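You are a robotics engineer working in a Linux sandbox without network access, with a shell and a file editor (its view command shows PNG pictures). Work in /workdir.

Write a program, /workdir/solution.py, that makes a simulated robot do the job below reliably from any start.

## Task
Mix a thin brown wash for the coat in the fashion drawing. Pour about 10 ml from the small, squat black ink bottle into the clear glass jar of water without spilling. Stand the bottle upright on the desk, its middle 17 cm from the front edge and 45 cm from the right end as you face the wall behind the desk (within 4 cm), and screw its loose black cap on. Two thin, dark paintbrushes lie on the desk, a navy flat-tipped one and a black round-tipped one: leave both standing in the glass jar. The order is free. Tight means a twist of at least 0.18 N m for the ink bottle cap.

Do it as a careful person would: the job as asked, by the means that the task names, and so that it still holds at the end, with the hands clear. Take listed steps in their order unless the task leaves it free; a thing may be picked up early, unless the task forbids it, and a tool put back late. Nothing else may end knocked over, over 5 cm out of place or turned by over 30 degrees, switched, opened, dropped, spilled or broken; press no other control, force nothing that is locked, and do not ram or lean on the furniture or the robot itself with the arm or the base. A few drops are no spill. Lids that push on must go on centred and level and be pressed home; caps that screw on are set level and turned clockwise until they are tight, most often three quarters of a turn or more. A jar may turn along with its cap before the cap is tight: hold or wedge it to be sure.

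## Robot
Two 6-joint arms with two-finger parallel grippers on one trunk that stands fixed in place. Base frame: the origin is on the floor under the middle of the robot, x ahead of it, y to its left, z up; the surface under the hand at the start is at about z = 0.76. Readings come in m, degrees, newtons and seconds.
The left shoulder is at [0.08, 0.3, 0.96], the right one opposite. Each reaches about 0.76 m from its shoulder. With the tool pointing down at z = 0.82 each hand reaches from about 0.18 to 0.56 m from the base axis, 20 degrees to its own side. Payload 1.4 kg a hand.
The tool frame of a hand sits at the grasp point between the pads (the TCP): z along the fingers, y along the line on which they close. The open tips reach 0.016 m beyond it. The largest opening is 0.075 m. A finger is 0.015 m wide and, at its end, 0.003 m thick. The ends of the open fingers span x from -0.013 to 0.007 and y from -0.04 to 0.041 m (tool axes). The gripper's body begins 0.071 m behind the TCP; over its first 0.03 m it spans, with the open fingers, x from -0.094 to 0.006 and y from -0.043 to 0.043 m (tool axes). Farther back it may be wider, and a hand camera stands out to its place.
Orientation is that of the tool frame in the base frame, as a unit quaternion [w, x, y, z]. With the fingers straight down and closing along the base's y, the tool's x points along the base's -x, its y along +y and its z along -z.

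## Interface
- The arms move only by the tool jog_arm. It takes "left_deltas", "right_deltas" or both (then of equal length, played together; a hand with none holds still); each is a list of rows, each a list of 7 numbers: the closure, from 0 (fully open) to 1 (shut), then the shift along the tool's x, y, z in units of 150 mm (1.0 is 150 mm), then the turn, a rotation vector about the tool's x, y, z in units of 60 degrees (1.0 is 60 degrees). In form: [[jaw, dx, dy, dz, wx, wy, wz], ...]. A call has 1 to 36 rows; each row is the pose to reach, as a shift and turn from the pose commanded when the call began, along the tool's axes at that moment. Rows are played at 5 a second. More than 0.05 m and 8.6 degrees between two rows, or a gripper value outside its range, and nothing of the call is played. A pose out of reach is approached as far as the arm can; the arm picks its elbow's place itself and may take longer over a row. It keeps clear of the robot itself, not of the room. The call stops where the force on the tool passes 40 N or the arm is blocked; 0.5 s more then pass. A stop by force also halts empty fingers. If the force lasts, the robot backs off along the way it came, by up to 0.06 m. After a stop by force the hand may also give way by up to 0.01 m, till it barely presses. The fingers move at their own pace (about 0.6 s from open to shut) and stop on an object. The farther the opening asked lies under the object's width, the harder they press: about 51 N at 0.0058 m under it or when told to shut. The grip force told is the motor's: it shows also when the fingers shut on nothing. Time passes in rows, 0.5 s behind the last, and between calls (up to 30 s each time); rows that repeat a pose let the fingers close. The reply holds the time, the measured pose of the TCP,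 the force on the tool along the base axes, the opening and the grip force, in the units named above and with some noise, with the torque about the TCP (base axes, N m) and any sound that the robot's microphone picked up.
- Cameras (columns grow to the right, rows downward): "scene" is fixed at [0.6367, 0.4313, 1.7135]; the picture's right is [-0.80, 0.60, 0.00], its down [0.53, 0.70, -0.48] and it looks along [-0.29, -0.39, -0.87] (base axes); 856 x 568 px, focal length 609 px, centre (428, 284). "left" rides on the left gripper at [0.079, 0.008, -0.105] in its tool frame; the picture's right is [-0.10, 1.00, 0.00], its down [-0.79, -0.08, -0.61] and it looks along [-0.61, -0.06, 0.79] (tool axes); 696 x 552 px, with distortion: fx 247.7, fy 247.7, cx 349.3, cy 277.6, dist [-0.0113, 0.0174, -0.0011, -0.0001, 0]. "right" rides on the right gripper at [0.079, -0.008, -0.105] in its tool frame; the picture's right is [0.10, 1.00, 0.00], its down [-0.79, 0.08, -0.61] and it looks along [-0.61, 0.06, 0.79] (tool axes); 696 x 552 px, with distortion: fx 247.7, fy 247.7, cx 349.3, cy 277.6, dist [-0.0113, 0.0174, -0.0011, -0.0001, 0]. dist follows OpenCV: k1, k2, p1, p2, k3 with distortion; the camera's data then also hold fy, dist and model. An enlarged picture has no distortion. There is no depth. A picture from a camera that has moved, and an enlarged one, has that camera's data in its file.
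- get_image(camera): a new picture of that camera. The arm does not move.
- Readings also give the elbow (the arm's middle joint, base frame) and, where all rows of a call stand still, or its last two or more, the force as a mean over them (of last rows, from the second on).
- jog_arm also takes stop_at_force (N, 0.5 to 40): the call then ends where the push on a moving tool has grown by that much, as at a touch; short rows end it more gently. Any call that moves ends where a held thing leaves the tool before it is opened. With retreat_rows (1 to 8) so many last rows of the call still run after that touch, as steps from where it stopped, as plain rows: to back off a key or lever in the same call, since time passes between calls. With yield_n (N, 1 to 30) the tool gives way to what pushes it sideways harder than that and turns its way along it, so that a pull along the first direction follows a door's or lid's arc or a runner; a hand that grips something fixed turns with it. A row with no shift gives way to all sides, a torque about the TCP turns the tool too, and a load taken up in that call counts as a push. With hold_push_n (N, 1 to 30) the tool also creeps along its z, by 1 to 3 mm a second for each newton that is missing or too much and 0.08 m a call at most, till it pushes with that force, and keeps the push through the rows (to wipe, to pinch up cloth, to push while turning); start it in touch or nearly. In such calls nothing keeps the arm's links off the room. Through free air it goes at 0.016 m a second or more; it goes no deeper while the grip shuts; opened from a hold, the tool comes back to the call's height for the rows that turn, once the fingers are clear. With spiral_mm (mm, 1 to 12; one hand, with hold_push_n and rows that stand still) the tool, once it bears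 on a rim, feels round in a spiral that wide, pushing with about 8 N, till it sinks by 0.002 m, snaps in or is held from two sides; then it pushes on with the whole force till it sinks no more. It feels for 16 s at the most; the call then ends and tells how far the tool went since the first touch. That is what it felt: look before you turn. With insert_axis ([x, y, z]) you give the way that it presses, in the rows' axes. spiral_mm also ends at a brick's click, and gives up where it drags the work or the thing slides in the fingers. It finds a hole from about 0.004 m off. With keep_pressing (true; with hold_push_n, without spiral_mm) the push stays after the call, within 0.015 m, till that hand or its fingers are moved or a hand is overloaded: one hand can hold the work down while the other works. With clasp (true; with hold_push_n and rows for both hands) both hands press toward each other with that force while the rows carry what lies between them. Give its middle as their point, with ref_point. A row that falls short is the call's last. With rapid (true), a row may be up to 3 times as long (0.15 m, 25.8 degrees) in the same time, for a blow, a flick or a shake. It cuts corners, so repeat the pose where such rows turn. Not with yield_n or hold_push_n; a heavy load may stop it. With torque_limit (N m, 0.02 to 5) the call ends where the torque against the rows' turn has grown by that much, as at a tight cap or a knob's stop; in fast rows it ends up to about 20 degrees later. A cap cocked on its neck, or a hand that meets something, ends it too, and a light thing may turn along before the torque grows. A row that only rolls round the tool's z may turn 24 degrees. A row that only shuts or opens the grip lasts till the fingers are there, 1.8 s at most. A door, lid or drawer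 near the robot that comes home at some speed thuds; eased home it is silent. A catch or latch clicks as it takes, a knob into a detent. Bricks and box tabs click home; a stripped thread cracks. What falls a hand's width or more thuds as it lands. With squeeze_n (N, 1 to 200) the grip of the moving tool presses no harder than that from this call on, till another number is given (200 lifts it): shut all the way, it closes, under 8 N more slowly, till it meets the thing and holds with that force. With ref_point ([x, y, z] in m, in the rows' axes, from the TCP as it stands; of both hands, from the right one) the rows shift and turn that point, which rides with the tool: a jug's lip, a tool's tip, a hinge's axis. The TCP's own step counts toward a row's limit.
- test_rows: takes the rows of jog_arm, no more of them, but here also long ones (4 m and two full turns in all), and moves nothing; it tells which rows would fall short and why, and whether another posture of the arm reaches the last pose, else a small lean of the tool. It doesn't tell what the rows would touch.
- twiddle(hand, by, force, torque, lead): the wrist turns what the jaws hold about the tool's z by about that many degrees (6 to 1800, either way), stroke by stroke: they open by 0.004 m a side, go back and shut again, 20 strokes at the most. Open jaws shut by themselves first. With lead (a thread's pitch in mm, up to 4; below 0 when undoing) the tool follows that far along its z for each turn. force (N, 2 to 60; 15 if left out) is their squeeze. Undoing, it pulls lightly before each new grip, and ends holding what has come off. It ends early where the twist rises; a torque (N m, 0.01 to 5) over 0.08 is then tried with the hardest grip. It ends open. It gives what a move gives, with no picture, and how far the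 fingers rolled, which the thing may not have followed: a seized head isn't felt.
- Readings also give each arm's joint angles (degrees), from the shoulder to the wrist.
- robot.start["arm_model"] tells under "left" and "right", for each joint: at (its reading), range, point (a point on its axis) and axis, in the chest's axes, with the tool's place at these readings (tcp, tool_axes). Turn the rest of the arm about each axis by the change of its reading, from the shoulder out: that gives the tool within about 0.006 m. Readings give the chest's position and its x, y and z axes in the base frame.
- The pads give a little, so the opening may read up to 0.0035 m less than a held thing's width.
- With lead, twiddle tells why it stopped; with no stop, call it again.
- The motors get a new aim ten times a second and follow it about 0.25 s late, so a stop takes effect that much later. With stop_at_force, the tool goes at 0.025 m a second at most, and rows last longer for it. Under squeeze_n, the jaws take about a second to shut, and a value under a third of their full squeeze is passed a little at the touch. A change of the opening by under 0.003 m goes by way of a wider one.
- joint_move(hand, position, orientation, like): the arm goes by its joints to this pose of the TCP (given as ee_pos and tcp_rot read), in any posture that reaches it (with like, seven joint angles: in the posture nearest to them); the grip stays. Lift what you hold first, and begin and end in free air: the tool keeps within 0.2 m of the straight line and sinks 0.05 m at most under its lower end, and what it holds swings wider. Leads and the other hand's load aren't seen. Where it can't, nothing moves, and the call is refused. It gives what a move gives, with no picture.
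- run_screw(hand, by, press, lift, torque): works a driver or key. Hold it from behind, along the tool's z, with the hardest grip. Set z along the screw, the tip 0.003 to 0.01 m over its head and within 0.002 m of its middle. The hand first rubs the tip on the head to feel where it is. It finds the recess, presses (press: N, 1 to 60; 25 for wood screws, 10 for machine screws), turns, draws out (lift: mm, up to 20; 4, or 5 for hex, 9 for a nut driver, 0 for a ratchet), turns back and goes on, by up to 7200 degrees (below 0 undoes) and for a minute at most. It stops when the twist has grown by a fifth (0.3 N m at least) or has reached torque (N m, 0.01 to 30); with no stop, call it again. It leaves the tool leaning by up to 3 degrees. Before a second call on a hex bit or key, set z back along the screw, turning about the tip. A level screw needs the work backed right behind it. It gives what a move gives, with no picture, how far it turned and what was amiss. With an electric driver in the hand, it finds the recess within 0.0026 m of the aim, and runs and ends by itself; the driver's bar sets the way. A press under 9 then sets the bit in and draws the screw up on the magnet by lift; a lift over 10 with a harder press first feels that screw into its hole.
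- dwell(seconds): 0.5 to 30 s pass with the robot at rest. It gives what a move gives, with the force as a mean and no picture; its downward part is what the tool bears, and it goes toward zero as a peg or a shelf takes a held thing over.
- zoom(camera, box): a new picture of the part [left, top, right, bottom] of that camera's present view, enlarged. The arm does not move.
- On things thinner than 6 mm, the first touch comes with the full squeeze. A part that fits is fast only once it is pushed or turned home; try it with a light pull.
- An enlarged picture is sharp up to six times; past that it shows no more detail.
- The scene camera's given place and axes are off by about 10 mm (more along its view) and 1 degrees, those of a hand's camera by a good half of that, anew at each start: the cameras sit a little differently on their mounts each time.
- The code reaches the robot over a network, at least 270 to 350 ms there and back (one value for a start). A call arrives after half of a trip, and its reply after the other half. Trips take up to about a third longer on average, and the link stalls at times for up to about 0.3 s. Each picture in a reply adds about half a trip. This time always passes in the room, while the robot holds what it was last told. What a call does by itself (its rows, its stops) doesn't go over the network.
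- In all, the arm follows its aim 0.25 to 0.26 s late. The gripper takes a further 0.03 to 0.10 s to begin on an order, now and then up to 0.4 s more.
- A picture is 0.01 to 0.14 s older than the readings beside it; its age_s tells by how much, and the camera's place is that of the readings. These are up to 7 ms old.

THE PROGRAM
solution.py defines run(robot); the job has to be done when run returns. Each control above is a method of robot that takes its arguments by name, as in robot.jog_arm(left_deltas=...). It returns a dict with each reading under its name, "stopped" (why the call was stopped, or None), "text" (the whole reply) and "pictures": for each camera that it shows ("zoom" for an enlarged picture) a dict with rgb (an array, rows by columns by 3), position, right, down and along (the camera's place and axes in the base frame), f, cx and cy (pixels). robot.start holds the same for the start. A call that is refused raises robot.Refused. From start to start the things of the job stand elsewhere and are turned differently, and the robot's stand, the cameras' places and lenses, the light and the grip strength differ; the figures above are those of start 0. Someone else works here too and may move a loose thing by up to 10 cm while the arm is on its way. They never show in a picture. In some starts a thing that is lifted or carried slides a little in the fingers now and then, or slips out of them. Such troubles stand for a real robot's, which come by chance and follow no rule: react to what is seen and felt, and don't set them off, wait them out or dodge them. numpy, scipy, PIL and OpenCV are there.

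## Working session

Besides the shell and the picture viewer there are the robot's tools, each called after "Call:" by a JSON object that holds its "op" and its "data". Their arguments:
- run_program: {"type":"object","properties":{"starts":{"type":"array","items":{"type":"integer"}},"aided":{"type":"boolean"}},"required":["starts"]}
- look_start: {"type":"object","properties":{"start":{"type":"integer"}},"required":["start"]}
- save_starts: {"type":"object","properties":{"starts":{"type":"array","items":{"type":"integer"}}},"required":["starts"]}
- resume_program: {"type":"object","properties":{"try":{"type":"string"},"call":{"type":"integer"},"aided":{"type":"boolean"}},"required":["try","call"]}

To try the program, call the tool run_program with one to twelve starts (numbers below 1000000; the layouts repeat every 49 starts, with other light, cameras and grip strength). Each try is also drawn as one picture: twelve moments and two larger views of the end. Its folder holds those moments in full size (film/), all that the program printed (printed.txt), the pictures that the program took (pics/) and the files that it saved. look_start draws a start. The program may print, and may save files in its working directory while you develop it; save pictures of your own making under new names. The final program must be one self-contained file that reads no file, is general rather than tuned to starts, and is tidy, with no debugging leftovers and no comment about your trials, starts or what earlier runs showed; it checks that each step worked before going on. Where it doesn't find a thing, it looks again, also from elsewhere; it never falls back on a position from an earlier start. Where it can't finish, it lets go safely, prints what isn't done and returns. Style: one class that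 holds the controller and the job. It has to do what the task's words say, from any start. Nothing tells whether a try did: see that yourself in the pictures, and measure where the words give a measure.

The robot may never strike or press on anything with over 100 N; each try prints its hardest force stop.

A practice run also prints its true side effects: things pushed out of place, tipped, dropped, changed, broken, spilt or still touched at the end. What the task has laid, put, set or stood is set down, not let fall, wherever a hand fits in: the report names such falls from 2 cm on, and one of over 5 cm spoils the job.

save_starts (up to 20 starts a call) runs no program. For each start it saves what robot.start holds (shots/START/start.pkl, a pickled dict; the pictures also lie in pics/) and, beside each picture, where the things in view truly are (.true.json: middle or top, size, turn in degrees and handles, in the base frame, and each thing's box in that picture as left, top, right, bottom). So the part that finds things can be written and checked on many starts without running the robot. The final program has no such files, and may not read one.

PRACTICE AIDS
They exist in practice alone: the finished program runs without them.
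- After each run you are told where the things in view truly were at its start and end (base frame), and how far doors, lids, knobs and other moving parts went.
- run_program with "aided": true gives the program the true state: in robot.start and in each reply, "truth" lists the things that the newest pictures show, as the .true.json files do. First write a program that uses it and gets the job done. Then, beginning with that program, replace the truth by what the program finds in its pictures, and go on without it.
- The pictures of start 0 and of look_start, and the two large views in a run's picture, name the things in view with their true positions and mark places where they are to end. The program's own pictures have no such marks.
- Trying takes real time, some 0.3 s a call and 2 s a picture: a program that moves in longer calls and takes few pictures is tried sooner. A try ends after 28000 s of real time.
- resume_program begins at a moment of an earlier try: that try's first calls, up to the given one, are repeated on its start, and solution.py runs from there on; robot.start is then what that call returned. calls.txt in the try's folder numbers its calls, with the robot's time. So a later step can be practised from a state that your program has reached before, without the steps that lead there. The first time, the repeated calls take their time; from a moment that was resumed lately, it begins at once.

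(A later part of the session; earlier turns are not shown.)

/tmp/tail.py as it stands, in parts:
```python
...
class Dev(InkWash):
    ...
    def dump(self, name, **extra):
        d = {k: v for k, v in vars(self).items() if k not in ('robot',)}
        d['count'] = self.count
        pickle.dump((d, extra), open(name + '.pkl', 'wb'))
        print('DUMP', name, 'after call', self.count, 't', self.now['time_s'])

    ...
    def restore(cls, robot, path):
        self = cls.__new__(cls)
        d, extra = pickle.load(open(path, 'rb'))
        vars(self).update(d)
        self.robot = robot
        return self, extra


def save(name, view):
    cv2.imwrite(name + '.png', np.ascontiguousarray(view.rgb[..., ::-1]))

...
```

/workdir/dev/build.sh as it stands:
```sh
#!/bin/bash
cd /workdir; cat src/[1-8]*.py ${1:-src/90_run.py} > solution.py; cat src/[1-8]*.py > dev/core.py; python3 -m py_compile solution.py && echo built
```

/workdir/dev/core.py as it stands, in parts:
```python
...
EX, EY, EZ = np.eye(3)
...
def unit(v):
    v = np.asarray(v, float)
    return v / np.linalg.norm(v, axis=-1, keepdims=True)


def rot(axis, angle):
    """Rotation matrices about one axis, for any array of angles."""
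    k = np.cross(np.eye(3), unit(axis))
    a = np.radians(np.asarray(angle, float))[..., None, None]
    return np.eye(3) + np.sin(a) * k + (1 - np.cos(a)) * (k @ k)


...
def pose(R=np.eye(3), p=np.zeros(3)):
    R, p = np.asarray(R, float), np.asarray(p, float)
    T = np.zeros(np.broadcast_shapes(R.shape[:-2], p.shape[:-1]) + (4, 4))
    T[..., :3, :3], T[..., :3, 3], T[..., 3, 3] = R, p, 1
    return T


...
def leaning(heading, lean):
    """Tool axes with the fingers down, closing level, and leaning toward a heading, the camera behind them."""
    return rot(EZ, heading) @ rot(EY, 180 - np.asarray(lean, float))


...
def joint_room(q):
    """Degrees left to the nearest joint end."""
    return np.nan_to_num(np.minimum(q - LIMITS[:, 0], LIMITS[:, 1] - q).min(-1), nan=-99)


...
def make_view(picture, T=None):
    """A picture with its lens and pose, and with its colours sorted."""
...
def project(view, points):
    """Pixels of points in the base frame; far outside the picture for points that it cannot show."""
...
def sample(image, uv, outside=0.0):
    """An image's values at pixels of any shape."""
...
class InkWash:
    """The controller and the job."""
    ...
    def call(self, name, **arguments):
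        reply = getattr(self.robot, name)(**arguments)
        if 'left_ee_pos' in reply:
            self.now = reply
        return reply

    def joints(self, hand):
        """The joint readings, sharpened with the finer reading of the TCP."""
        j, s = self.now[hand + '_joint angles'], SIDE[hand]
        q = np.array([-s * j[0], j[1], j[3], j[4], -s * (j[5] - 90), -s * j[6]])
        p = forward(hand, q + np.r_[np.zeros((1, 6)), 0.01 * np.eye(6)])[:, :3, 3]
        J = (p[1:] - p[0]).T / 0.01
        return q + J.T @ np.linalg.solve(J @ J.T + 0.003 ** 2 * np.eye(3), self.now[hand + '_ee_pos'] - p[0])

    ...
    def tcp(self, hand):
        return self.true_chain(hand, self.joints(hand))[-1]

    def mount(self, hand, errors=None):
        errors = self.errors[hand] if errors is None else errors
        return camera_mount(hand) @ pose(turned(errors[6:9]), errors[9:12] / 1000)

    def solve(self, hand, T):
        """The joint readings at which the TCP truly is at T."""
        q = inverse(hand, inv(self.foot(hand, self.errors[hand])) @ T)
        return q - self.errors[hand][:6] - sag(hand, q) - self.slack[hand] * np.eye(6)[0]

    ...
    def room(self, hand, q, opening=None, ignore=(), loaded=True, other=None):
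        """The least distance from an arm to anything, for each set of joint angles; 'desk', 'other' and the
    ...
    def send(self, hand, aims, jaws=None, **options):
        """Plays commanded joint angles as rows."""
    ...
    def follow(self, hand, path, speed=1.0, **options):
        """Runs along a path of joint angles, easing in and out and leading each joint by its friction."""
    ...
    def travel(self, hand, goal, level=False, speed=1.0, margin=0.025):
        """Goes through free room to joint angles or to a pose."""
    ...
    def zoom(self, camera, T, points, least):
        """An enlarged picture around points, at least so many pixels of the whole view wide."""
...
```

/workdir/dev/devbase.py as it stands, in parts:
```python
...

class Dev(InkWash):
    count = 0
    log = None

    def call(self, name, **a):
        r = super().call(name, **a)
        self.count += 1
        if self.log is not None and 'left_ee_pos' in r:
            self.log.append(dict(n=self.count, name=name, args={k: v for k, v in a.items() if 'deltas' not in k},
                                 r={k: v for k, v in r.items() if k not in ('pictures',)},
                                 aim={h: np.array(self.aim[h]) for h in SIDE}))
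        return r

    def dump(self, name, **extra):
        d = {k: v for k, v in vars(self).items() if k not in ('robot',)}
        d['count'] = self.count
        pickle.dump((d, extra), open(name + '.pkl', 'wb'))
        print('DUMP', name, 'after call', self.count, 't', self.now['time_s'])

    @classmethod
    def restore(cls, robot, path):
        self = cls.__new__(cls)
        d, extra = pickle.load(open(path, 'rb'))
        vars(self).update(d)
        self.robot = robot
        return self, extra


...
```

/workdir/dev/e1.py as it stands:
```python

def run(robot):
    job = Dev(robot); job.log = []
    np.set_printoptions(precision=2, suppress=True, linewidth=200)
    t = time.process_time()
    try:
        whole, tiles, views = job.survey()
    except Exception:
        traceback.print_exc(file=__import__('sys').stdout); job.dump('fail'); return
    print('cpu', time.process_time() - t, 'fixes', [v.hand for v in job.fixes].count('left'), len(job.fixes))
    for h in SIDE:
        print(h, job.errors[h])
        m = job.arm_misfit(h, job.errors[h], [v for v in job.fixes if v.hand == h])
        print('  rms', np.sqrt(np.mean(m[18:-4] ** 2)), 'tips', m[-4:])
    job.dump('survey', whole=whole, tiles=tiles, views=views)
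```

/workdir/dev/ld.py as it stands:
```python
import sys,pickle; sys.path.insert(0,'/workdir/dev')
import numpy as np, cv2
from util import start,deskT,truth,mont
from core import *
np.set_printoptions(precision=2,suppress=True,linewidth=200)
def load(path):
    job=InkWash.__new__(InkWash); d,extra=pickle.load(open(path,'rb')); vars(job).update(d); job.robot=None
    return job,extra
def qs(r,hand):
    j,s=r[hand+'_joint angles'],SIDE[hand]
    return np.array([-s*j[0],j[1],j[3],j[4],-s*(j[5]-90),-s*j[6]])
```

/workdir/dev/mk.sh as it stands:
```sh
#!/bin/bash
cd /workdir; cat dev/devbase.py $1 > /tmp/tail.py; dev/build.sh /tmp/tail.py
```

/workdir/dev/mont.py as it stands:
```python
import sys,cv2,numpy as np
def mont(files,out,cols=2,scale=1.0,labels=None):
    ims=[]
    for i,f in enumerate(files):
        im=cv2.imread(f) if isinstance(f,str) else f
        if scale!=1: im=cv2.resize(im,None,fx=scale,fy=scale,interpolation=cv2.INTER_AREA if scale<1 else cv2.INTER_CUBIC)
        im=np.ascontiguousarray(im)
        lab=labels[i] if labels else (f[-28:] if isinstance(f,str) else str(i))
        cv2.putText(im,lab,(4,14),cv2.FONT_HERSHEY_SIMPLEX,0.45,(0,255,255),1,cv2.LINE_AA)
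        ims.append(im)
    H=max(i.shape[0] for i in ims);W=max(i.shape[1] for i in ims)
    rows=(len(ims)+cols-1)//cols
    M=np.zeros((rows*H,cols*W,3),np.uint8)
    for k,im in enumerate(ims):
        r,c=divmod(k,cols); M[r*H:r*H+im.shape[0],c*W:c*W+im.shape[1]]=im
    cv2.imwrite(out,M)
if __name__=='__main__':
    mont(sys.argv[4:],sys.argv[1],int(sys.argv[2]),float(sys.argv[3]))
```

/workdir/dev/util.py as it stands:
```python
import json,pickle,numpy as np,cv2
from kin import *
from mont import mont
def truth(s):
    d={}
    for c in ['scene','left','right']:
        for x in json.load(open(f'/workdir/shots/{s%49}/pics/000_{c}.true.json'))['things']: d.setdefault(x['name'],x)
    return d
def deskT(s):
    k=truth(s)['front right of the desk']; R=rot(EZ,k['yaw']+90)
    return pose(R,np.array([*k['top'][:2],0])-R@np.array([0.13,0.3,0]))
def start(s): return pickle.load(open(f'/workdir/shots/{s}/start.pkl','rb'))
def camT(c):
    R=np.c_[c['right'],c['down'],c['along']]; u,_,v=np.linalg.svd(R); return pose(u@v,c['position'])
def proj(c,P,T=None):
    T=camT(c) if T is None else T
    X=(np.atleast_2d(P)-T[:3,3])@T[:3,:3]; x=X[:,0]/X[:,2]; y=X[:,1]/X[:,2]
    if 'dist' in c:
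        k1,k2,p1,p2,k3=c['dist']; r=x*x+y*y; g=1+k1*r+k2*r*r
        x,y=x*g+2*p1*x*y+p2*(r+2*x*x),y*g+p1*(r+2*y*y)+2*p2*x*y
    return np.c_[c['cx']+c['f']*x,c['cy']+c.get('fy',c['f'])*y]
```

View /workdir/view/a.png

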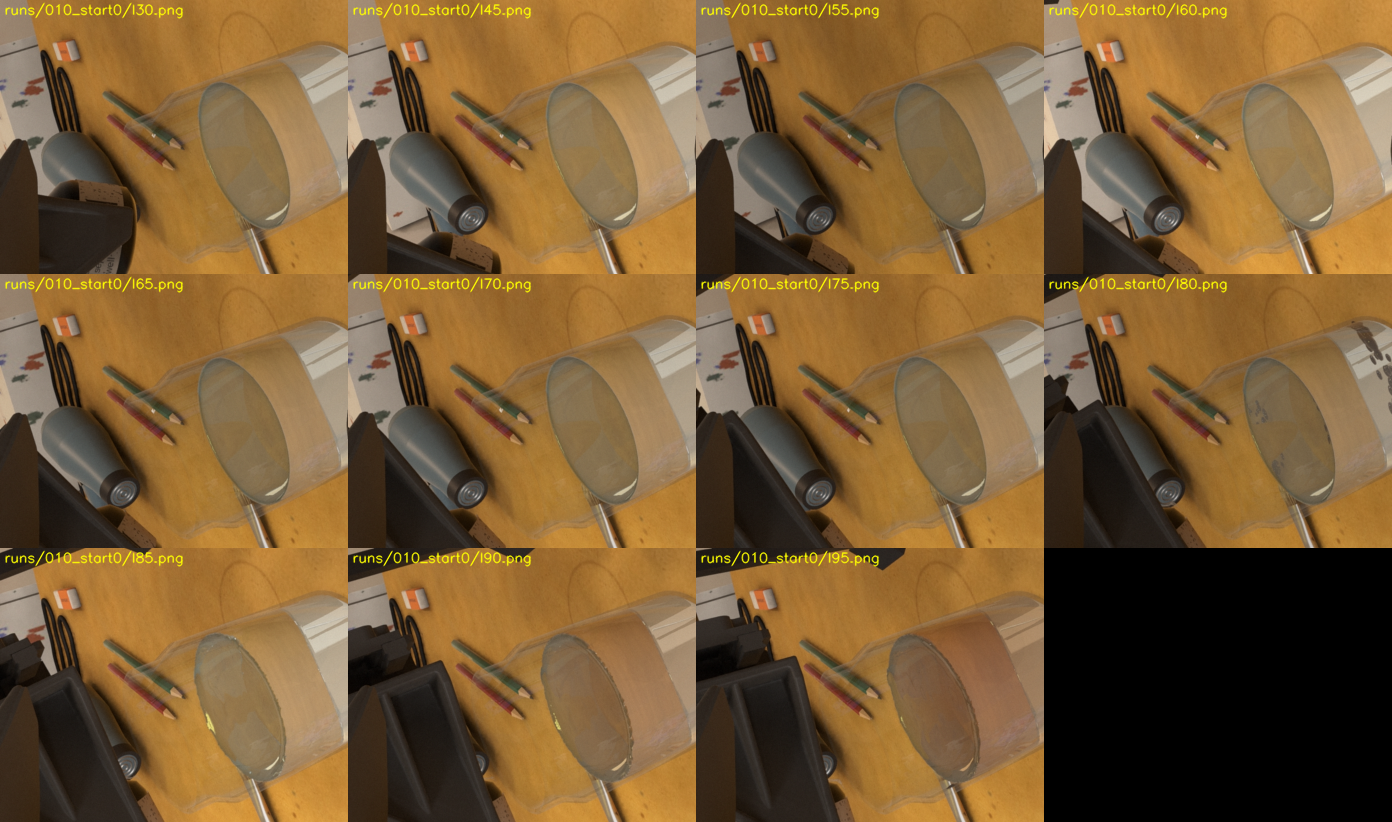

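View /workdir/view/b.png

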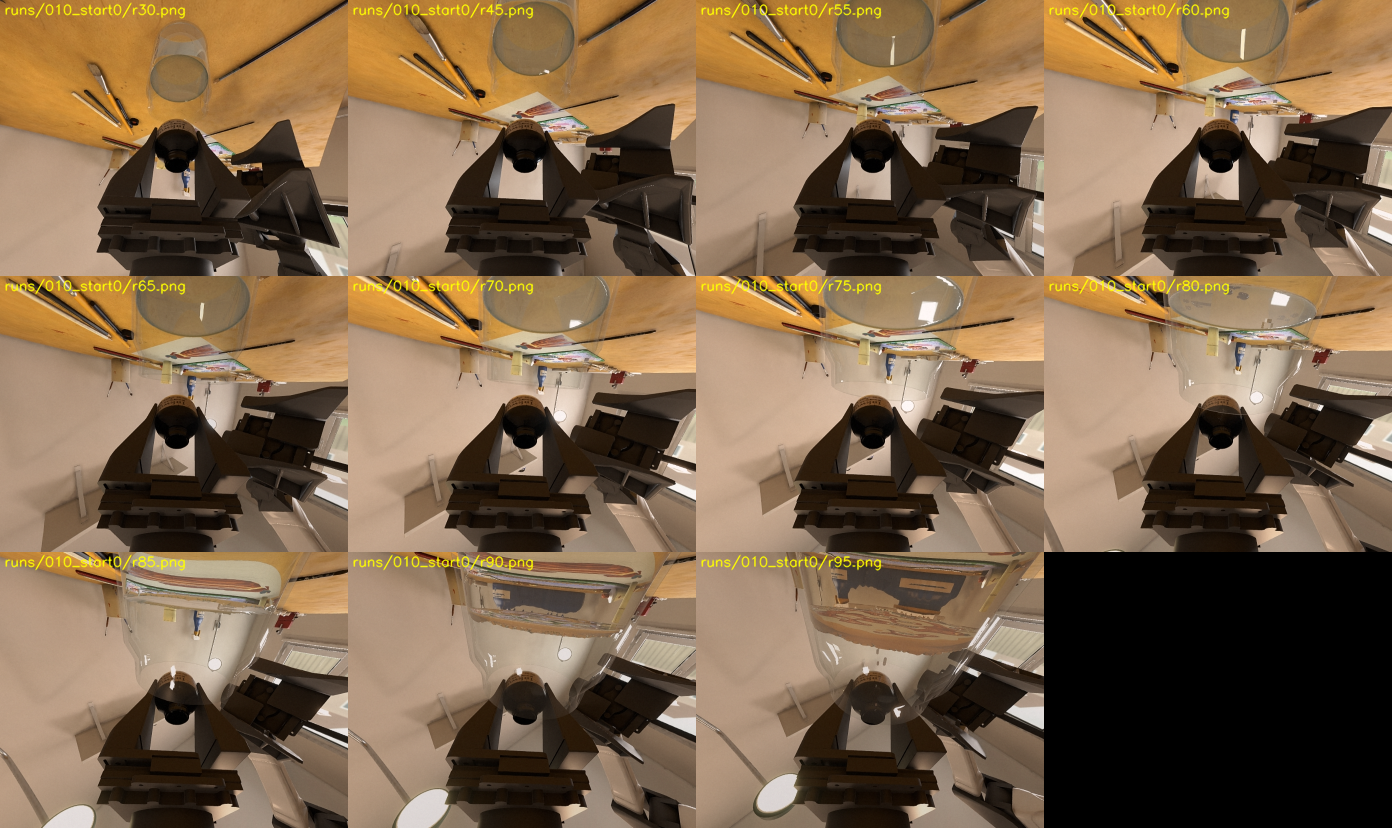

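```bash
cd /workdir && R=runs/010_start0; python3 dev/mont.py view/a.png 2 1 $R/l{75,85,90,95}.png; ls $R $R/film; cat $R/calls.txt | tail -3
```

```text
runs/010_start0:
calls.txt
film
film.png
l30.png
l45.png
l55.png
l60.png
l65.png
l70.png
l75.png
l80.png
l85.png
l90.png
l95.png
pics
poured.pkl
prepour.pkl
printed.txt
r30.png
r45.png
r55.png
r60.png
r65.png
r70.png
r75.png
r80.png
r85.png
r90.png
r95.png
solution.py

runs/010_start0/film:
00_127s.png
01_134s.png
02_142s.png
03_149s.png
04_157s.png
05_169s.png
06_179s.png
07_190s.png
08_200s.png
09_212s.png
10_224s.png
11_235s.png
115 228.1 s get_image
116 228.7 s zoom
117 234.7 s jog_arm
```

View /workdir/view/a.png

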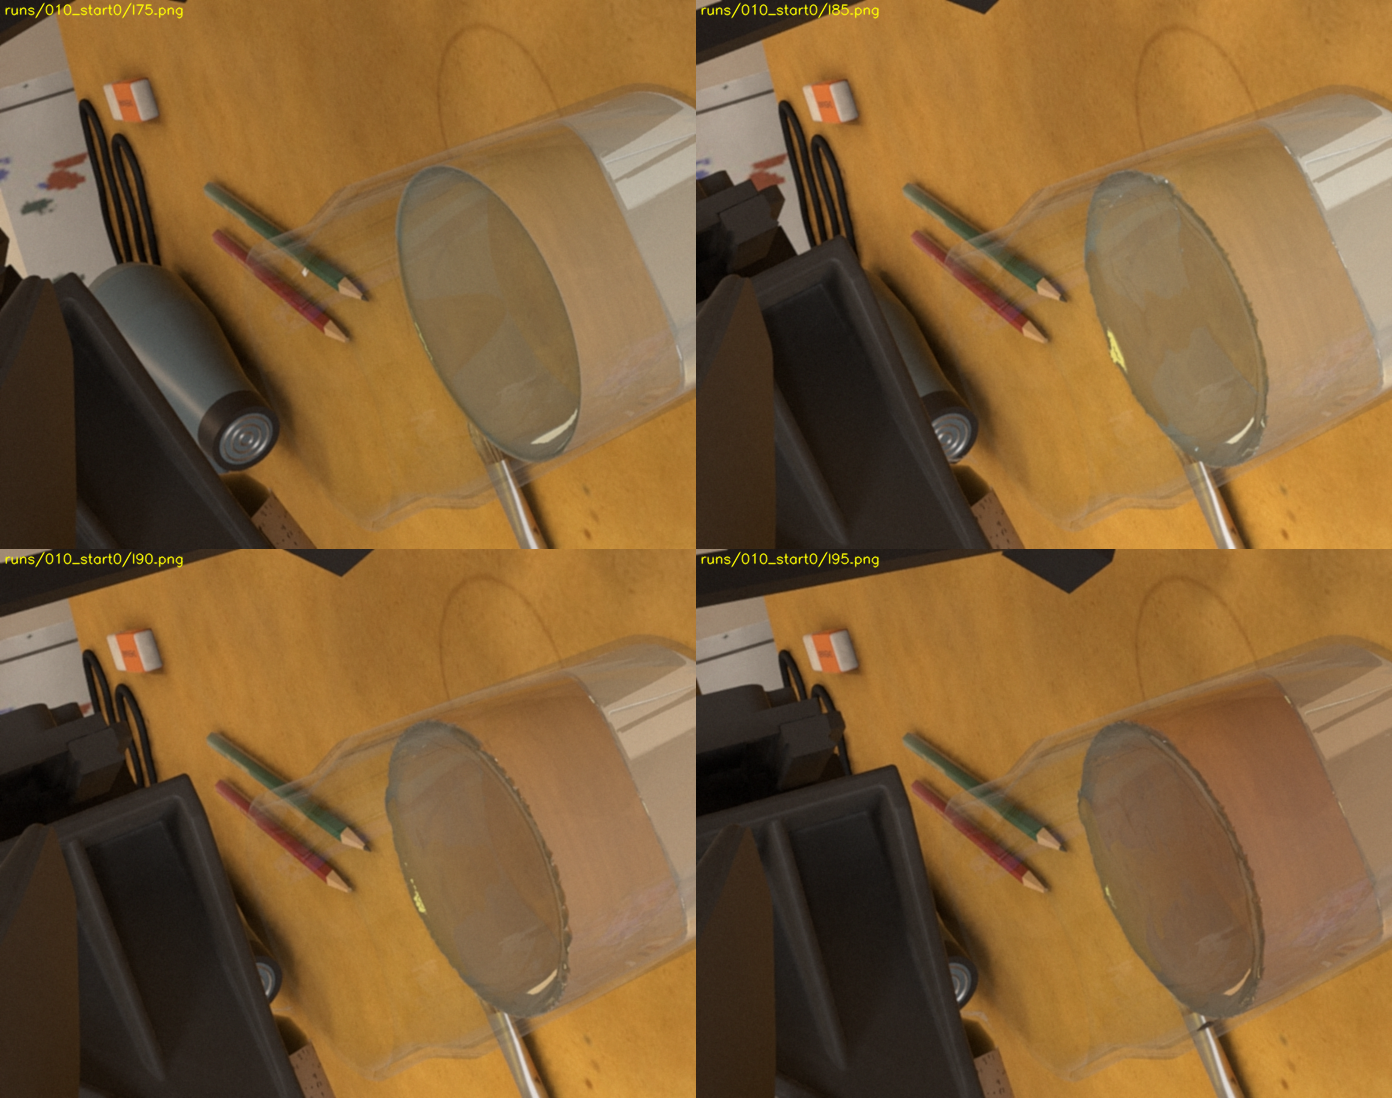

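View /workdir/runs/010_start0/film.png

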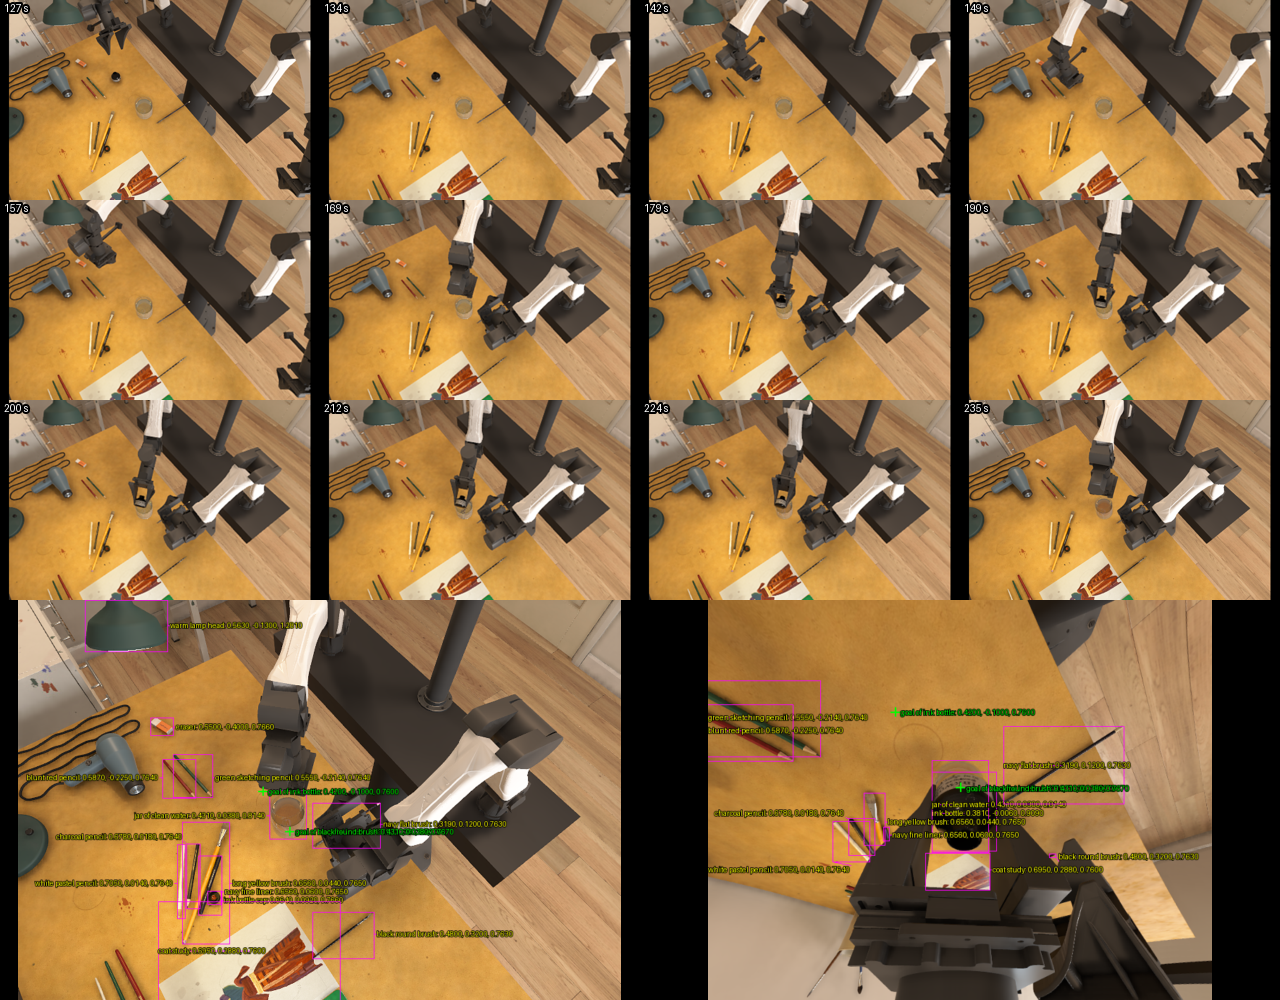

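```bash
cd /workdir && cat > dev/e4.py <<'E'

def run(robot):
    job, ex = Dev.restore(robot, '/workdir/runs/009_start0/prepour.pkl'); job.log = []
    jar, head = ex['jar'], ex['head']; h = 'right'
    def pour_pose(tilt):
        R = leaning(head, tilt); t = np.radians(tilt)
        lip = jar + (0.108 + 0.016 + 0.048 * max(np.cos(t), 0) + 0.012 * np.sin(t)) * EZ
        return pose(R, lip - R @ (0.011, 0, -0.026) - max(0, 40 - tilt) / 40 * 0.08 * rot(EZ, head)[:, 0])
    n = 30000; rg = np.random.default_rng(1)
    az = rg.uniform(-180, 180, n); far = rg.uniform(0.17, 0.3, n)
    cam = jar + far[:, None] * rot(EZ, az)[:, :, 0] + rg.uniform(0.062, 0.085, n)[:, None] * EZ
    R = leaning(rg.uniform(-120, 60, n), rg.uniform(40, 100, n)) @ rot(EZ, rg.uniform(-70, 70, n))
    M = job.mount('left'); T = pose(R, cam - R @ M[:3, 3]); C = R @ M[:3, :3]
    d = unit(np.einsum('nij,ni->nj', C, jar + 0.06 * EZ - cam))
    q = job.solve('left', T)
    ok = (joint_room(q) > 4) & (np.abs(d[:, 0]) < 0.6) & (d[:, 1] < -0.3) & (d[:, 2] > 0.7)
    q, az, far = q[ok], az[ok], far[ok]
    r = np.min([job.room('left', q, other=job.solve(h, pour_pose(t))) for t in (30, 90)], 0)
    s = np.minimum(r, 0.02) * 100 + np.abs(np.sin(np.radians(az - head))) - far
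    k = np.argmax(s); print(ok.sum(), q[k], r[k], az[k], far[k])
    job.travel('left', q[k])
    job.send('left', [job.joints('left')] * 2)
    a = np.radians(np.arange(0, 360, 30))
    pts = np.r_[jar + np.c_[0.045 * np.cos(a), 0.045 * np.sin(a), a * 0], jar + np.c_[0.045 * np.cos(a), 0.045 * np.sin(a), a * 0 + 0.11]]
    out = []
    def shot(name):
        v = job.zoom('left', job.tcp('left') @ job.mount('left'), pts, 116); save('l' + name, v)
        w = job.zoom('scene', job.scene, pts, 140); save('s' + name, w)
        out.append((name, np.degrees(np.arccos(-job.tcp(h)[2, 2])), job.now['time_s'], v, w))
        print(name, out[-1][1:3])
    last = 0
    for tilt in (70, 76, 78, 80, 82, 84, 86, 88, 90, 92):
        path = job.solve(h, np.array([pour_pose(t) for t in np.linspace(last, tilt, 30)])); last = tilt
        st = job.follow(h, path, 0.4)
        job.call('dwell', seconds=4.0)
        shot(str(tilt))
    job.call('dwell', seconds=20.0); shot('92b')
    job.follow(h, job.solve(h, np.array([pour_pose(t) for t in np.linspace(last, 0, 40)])), 1)
    for k in range(3):
        job.call('dwell', seconds=10.0); shot(f'end{k}')
    job.dump('poured', out=out, jar=jar)
E
dev/mk.sh dev/e4.py
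```

```text
built
```

Call:
{"op": "resume_program", "data": {"try": "009_start0", "call": 71}}

```text
start 0: the program ran to its end; ended at 318 s after 56 calls; force stops 0; side effects: ink is still touched; picture: runs/011_start0/film.png
truly, at the start (base frame, m): ink bottle middle [0.444, -0.205, 0.784], turned -120.0 degrees; jar of clean water middle [0.431, 0.038, 0.814], turned -74.0 degrees; front right of the desk top [0.38, -0.25, 0.76], turned -90.0 degrees; navy flat brush middle [0.319, 0.12, 0.763], turned -90.0 degrees; black round brush middle [0.48, 0.32, 0.763], turned 90.0 degrees; green sketching pencil middle [0.555, -0.214, 0.764], turned 7.0 degrees; eraser middle [0.55, -0.4, 0.766], turned -70.0 degrees; blunt red pencil middle [0.587, -0.225, 0.764], turned 6.0 degrees; cap of the burnt sienna tube middle [0.593, 0.519, 0.772], turned -90.0 degrees; hair dryer middle [0.735, -0.321, 0.787], turned -91.0 degrees; coat study middle [0.695, 0.288, 0.76], its own corners [[0.548, 0.395, 0.76], [0.545, 0.185, 0.76], [0.842, 0.181, 0.76], [0.845, 0.391, 0.76]], 100% lying open; ink bottle cap middle [0.664, 0.092, 0.766], turned -90.0 degrees; hair dryer's key middle [0.749, -0.366, 0.804], slid to -0.0 (shut 0.0, open 0.002); navy fine liner middle [0.656, 0.06, 0.765], turned -48.0 degrees; long yellow brush middle [0.656, 0.044, 0.765], turned 132.0 degrees; green paint palette middle [0.705, 0.502, 0.762], turned -91.0 degrees
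truly, at the end (base frame, m): ink bottle middle [0.38, -0.008, 0.911], turned -91.0 degrees; jar of clean water middle [0.431, 0.038, 0.814], turned -74.0 degrees; front right of the desk top [0.38, -0.25, 0.76], turned -90.0 degrees; navy flat brush middle [0.319, 0.12, 0.763], turned -90.0 degrees; black round brush middle [0.48, 0.32, 0.763], turned 90.0 degrees; long yellow brush middle [0.656, 0.044, 0.765], turned 132.0 degrees; navy fine liner middle [0.656, 0.06, 0.765], turned -48.0 degrees; ink bottle cap middle [0.664, 0.092, 0.766], turned -90.0 degrees; green sketching pencil middle [0.555, -0.214, 0.764], turned 7.0 degrees; charcoal pencil middle [0.678, 0.018, 0.764], turned -37.0 degrees; blunt red pencil middle [0.587, -0.225, 0.764], turned 6.0 degrees; white pastel pencil middle [0.705, 0.014, 0.764], turned -30.0 degrees; coat study middle [0.695, 0.288, 0.76], its own corners [[0.548, 0.395, 0.76], [0.545, 0.185, 0.76], [0.842, 0.181, 0.76], [0.845, 0.391, 0.76]], 100% lying open; warm lamp head middle [0.563, -0.13, 1.281], turned to -0.0 degrees (shut -35.0, open 35.0); eraser middle [0.55, -0.4, 0.766], turned -70.0 degrees
truly, parts that move: hair dryer's key slides from 0 (shut) to 2 (open) mm: -0 at the start, -0 to -0 on the way, -0 at the end; warm lamp head turns from -35 (shut) to 35 (open) degrees: -0 at the start, -0 to -0 on the way, -0 at the end
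782 [ -4.786  32.739 149.028 -78.675  47.753 -49.705] 0.026729669370603715 136.34824496946885 0.18996404763798092
70 (np.float64(68.33557863946734), 182.4)
76 (np.float64(74.5239143656425), 190.6)
78 (np.float64(76.63437597652286), 198.3)
80 (np.float64(78.57852450396385), 206.1)
82 (np.float64(80.4687042880693), 213.9)
84 (np.float64(82.52164190165902), 221.7)
86 (np.float64(84.66741748490269), 229.5)
88 (np.float64(86.72242767661456), 237.4)
90 (np.float64(88.67962384741024), 245.1)
92 (np.float64(90.26645586813491), 252.9)
92b (np.float64(90.13037500967987), 275.0)
end0 (np.float64(0.157897580307175), 292.5)
end1 (np.float64(0.15931241236674898), 304.5)
end2 (np.float64(0.1502170606460644), 316.6)
DUMP poured after call 127 t 316.6
```

```bash
cd /workdir && R=runs/011_start0; python3 dev/mont.py view/a.png 4 0.5 $R/l{70,76,78,80,82,84,86,88,90,92,92b,end2}.png;  python3 dev/mont.py view/b.png 2 1 $R/l{70,84,88,end2}.png
```

```text
(no output)
```

View /workdir/view/a.png

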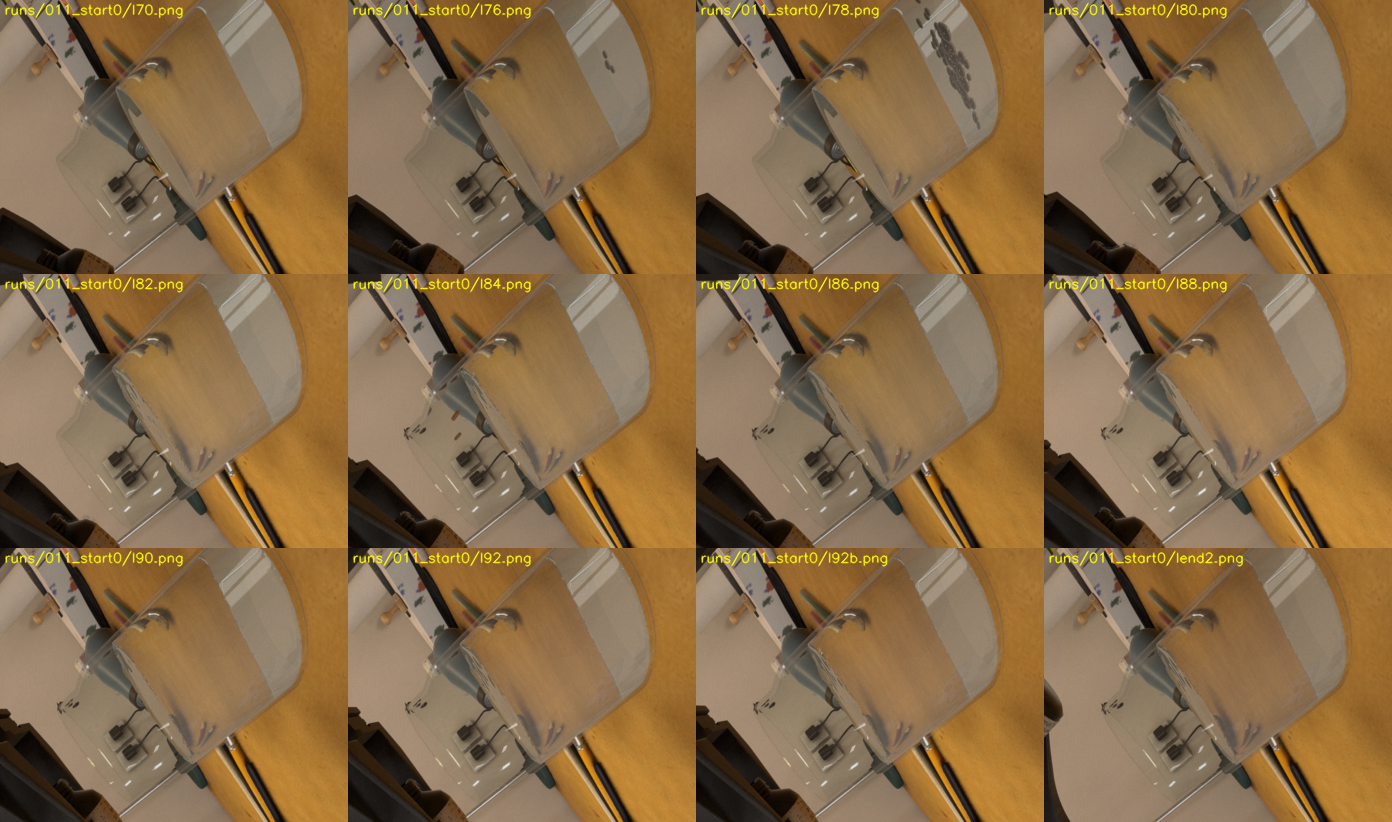

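View /workdir/view/b.png

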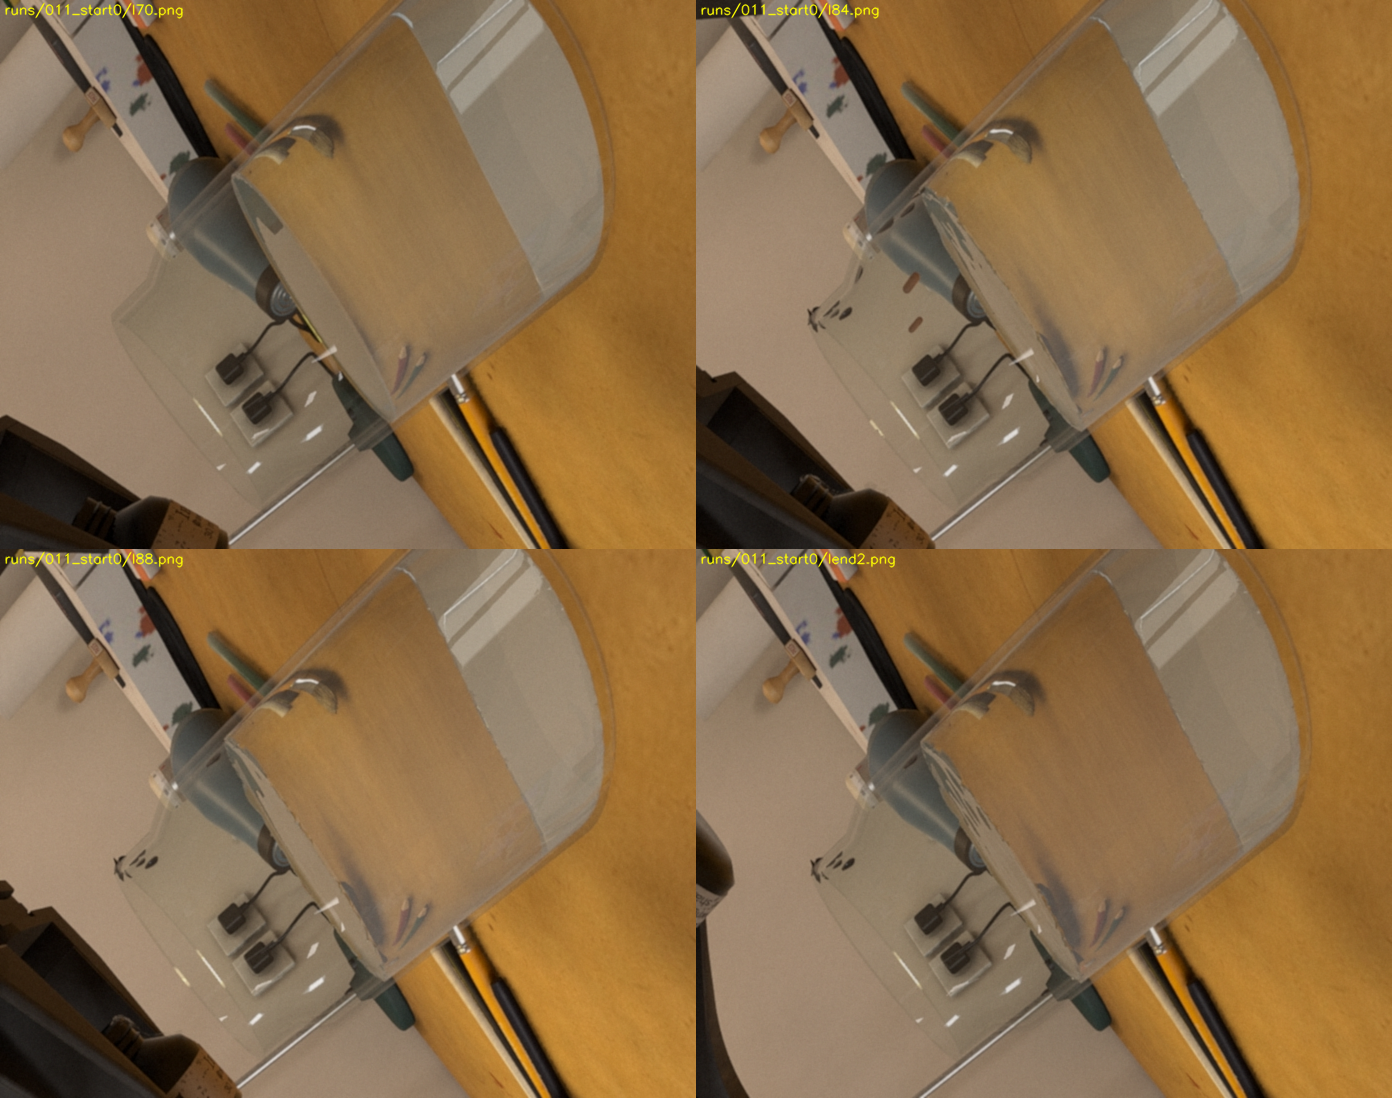

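```bash
cd /workdir && cat > /tmp/a.py <<'E'
from ld import *
job,ex=load('runs/011_start0/poured.pkl')
jar=ex['jar']; ims=[]
for name,tilt,t,v,w in ex['out']:
    d=unit((jar-v.T[:3,3])*(1,1,0)); side=np.cross(d,EZ)
    zz,ss=np.meshgrid(np.arange(0.17,-0.01,-0.0002),np.arange(-0.05,0.05,0.0002),indexing='ij')
    P=jar+zz[...,None]*EZ+ss[...,None]*side
    im=sample(v.rgb,project(v,P))
    lin=(im/255)**2.2
    inn=lin[(zz>0.035)&(zz<0.05)&(abs(ss)<0.012)].mean(0); bot=lin[(zz>0.0)&(zz<0.012)&(ss>0.005)&(ss<0.02)].mean(0); ref=lin[(zz>0.005)&(zz<0.03)&(ss>0.044)].mean(0)
    if name=='70': b=(inn/ref,bot/ref)
    print(name,round(tilt,1),-np.log(inn/ref/b[0]),-np.log(bot/ref/b[1]))
    ims.append(im[..., ::-1].astype(np.uint8))
mont([ims[i] for i in (0,2,3,5,9,13)],'view/a.png',6,0.5)
mont([ims[i][420:640] for i in (0,2,3,4,5,6,7,8,9,10,11,13)],'view/b.png',3,1,labels=[ex['out'][i][0] for i in (0,2,3,4,5,6,7,8,9,10,11,13)])
E
dev/py /tmp/a.py
```

```text
70 68.3 [-0. -0. -0.] [-0. -0. -0.]
76 74.5 [-0.06 -0.06 -0.07] [-0.03 -0.04 -0.08]
78 76.6 [-0.04 -0.05 -0.05] [0.13 0.13 0.14]
80 78.6 [-0.03 -0.04 -0.04] [ 0.   -0.01 -0.02]
82 80.5 [-0.03 -0.03 -0.01] [0.01 0.   0.02]
84 82.5 [-0.02 -0.03 -0.02] [0.01 0.   0.01]
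86 84.7 [-0.03 -0.04 -0.03] [ 0.01 -0.   -0.02]
88 86.7 [0.01 0.06 0.1 ] [0.04 0.1  0.18]
90 88.7 [0.03 0.08 0.12] [0.07 0.12 0.2 ]
92 90.3 [0.08 0.16 0.19] [0.11 0.21 0.3 ]
92b 90.1 [0.07 0.16 0.19] [0.11 0.2  0.29]
end0 0.2 [0.45 0.57 0.55] [0.37 0.51 0.63]
end1 0.2 [0.45 0.57 0.54] [0.38 0.51 0.61]
end2 0.2 [0.46 0.58 0.55] [0.39 0.52 0.63]
```

View /workdir/view/a.png

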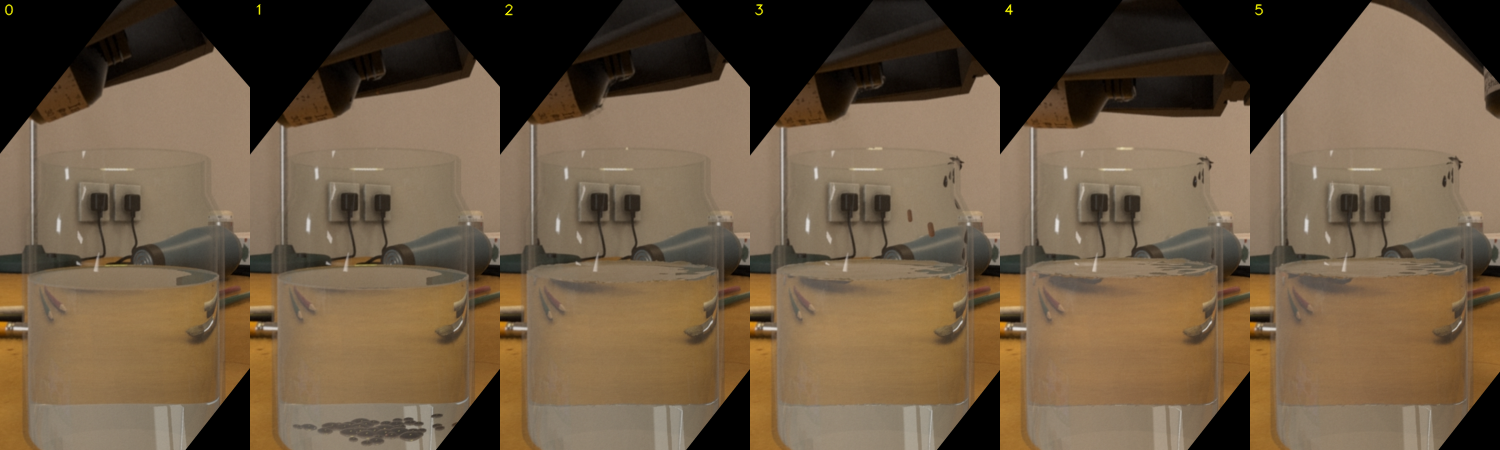

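View /workdir/view/b.png

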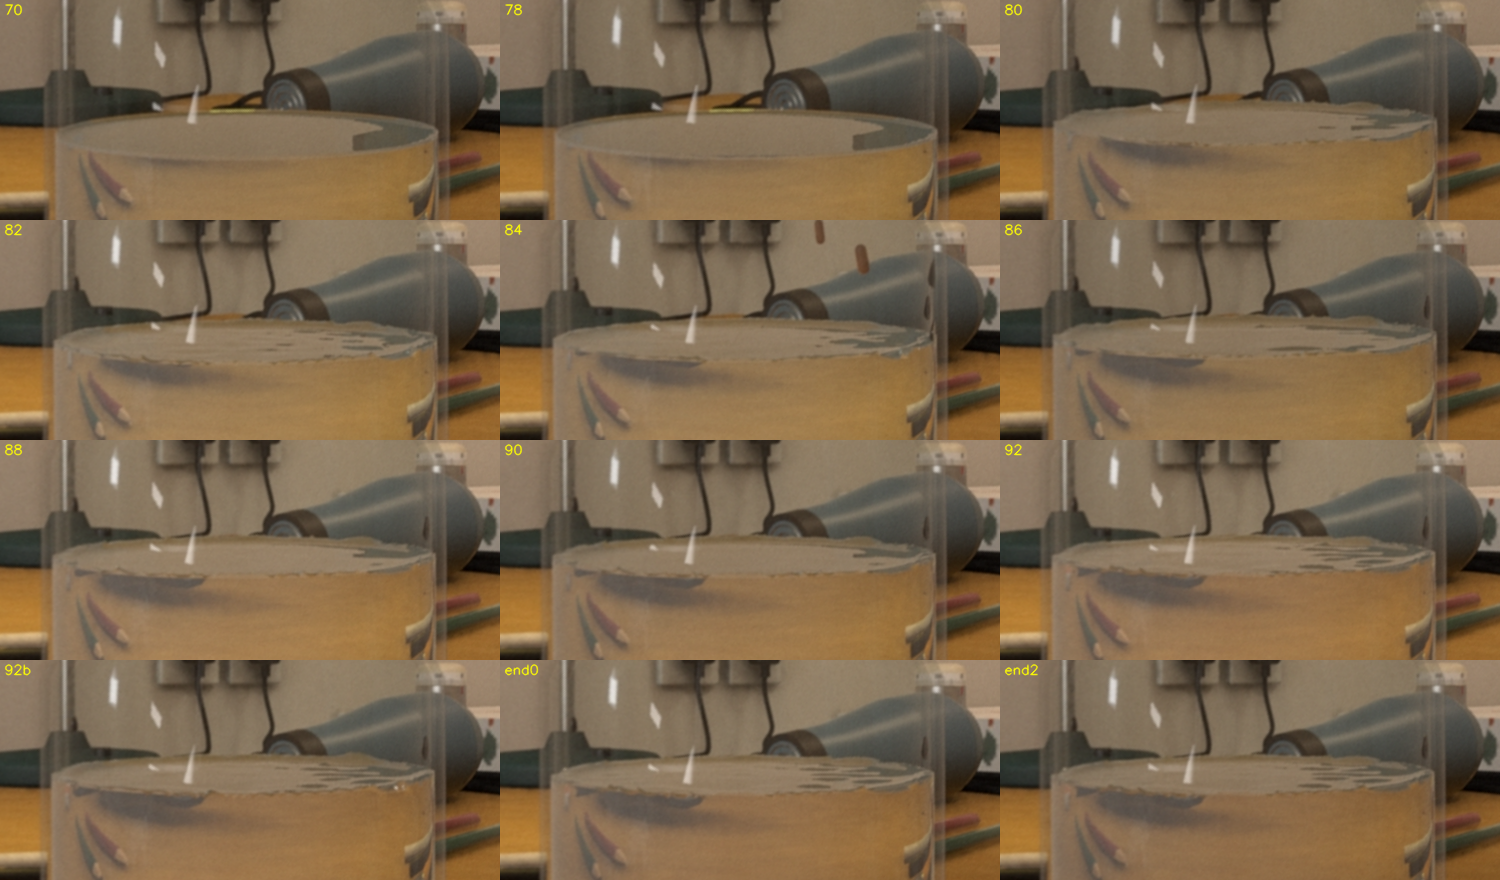

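```bash
cd /workdir && df -h . | tail -1; du -sh runs; python3 - <<'E'
p='dev/devbase.py'; s=open(p).read()
s=s.replace("""        pickle.dump((d, extra), open(name + '.pkl', 'wb'))
""","""        d['plan'] = None
        with open(name + '.pkl', 'wb') as f:
            Slim(f).dump((d, extra))
""").replace("""        vars(self).update(d)
""","""        vars(self).update(d)
        self.plan = InkWash(SimpleNamespace(start=START0())).plan
        for v in views_in((d, extra)): fatten(v)
""").replace("class Dev(InkWash):","""def START0():
    return pickle.load(open('/workdir/shots/0/start.pkl', 'rb'))


class Slim(pickle.Pickler):
    def reducer_override(self, o):
        if isinstance(o, SimpleNamespace) and hasattr(o, 'rgb'):
            return SimpleNamespace, (), {k: v for k, v in vars(o).items() if not (isinstance(v, np.ndarray) and v.shape[:2] == o.rgb.shape[:2] and k not in ('rgb', 'clear'))}
        return NotImplemented


def views_in(o):
    if isinstance(o, SimpleNamespace) and hasattr(o, 'rgb'): yield o
    elif isinstance(o, dict):
        for v in o.values(): yield from views_in(v)
    elif isinstance(o, (list, tuple)):
        for v in o: yield from views_in(v)


def fatten(v):
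    if not hasattr(v, 'light'):
        for k, x in vars(make_view(dict(rgb=v.rgb, f=v.f, cx=0, cy=0), v.T)).items():
            if not hasattr(v, k): setattr(v, k, x)


class Dev(InkWash):""")
open(p,'w').write(s)
p='dev/ld.py'; s=open(p).read()
s=s.replace("""def load(path):
    job=InkWash.__new__(InkWash); d,extra=pickle.load(open(path,'rb')); vars(job).update(d); job.robot=None
    return job,extra
""","""exec(open('/workdir/dev/devbase.py').read())
def load(path): return Dev.restore(None,path)
""")
open(p,'w').write(s)
E
dev/mk.sh dev/e1.py
```

```text
/dev/vda        252G  3.3G   78G   4% /
1.6G	runs
built
```

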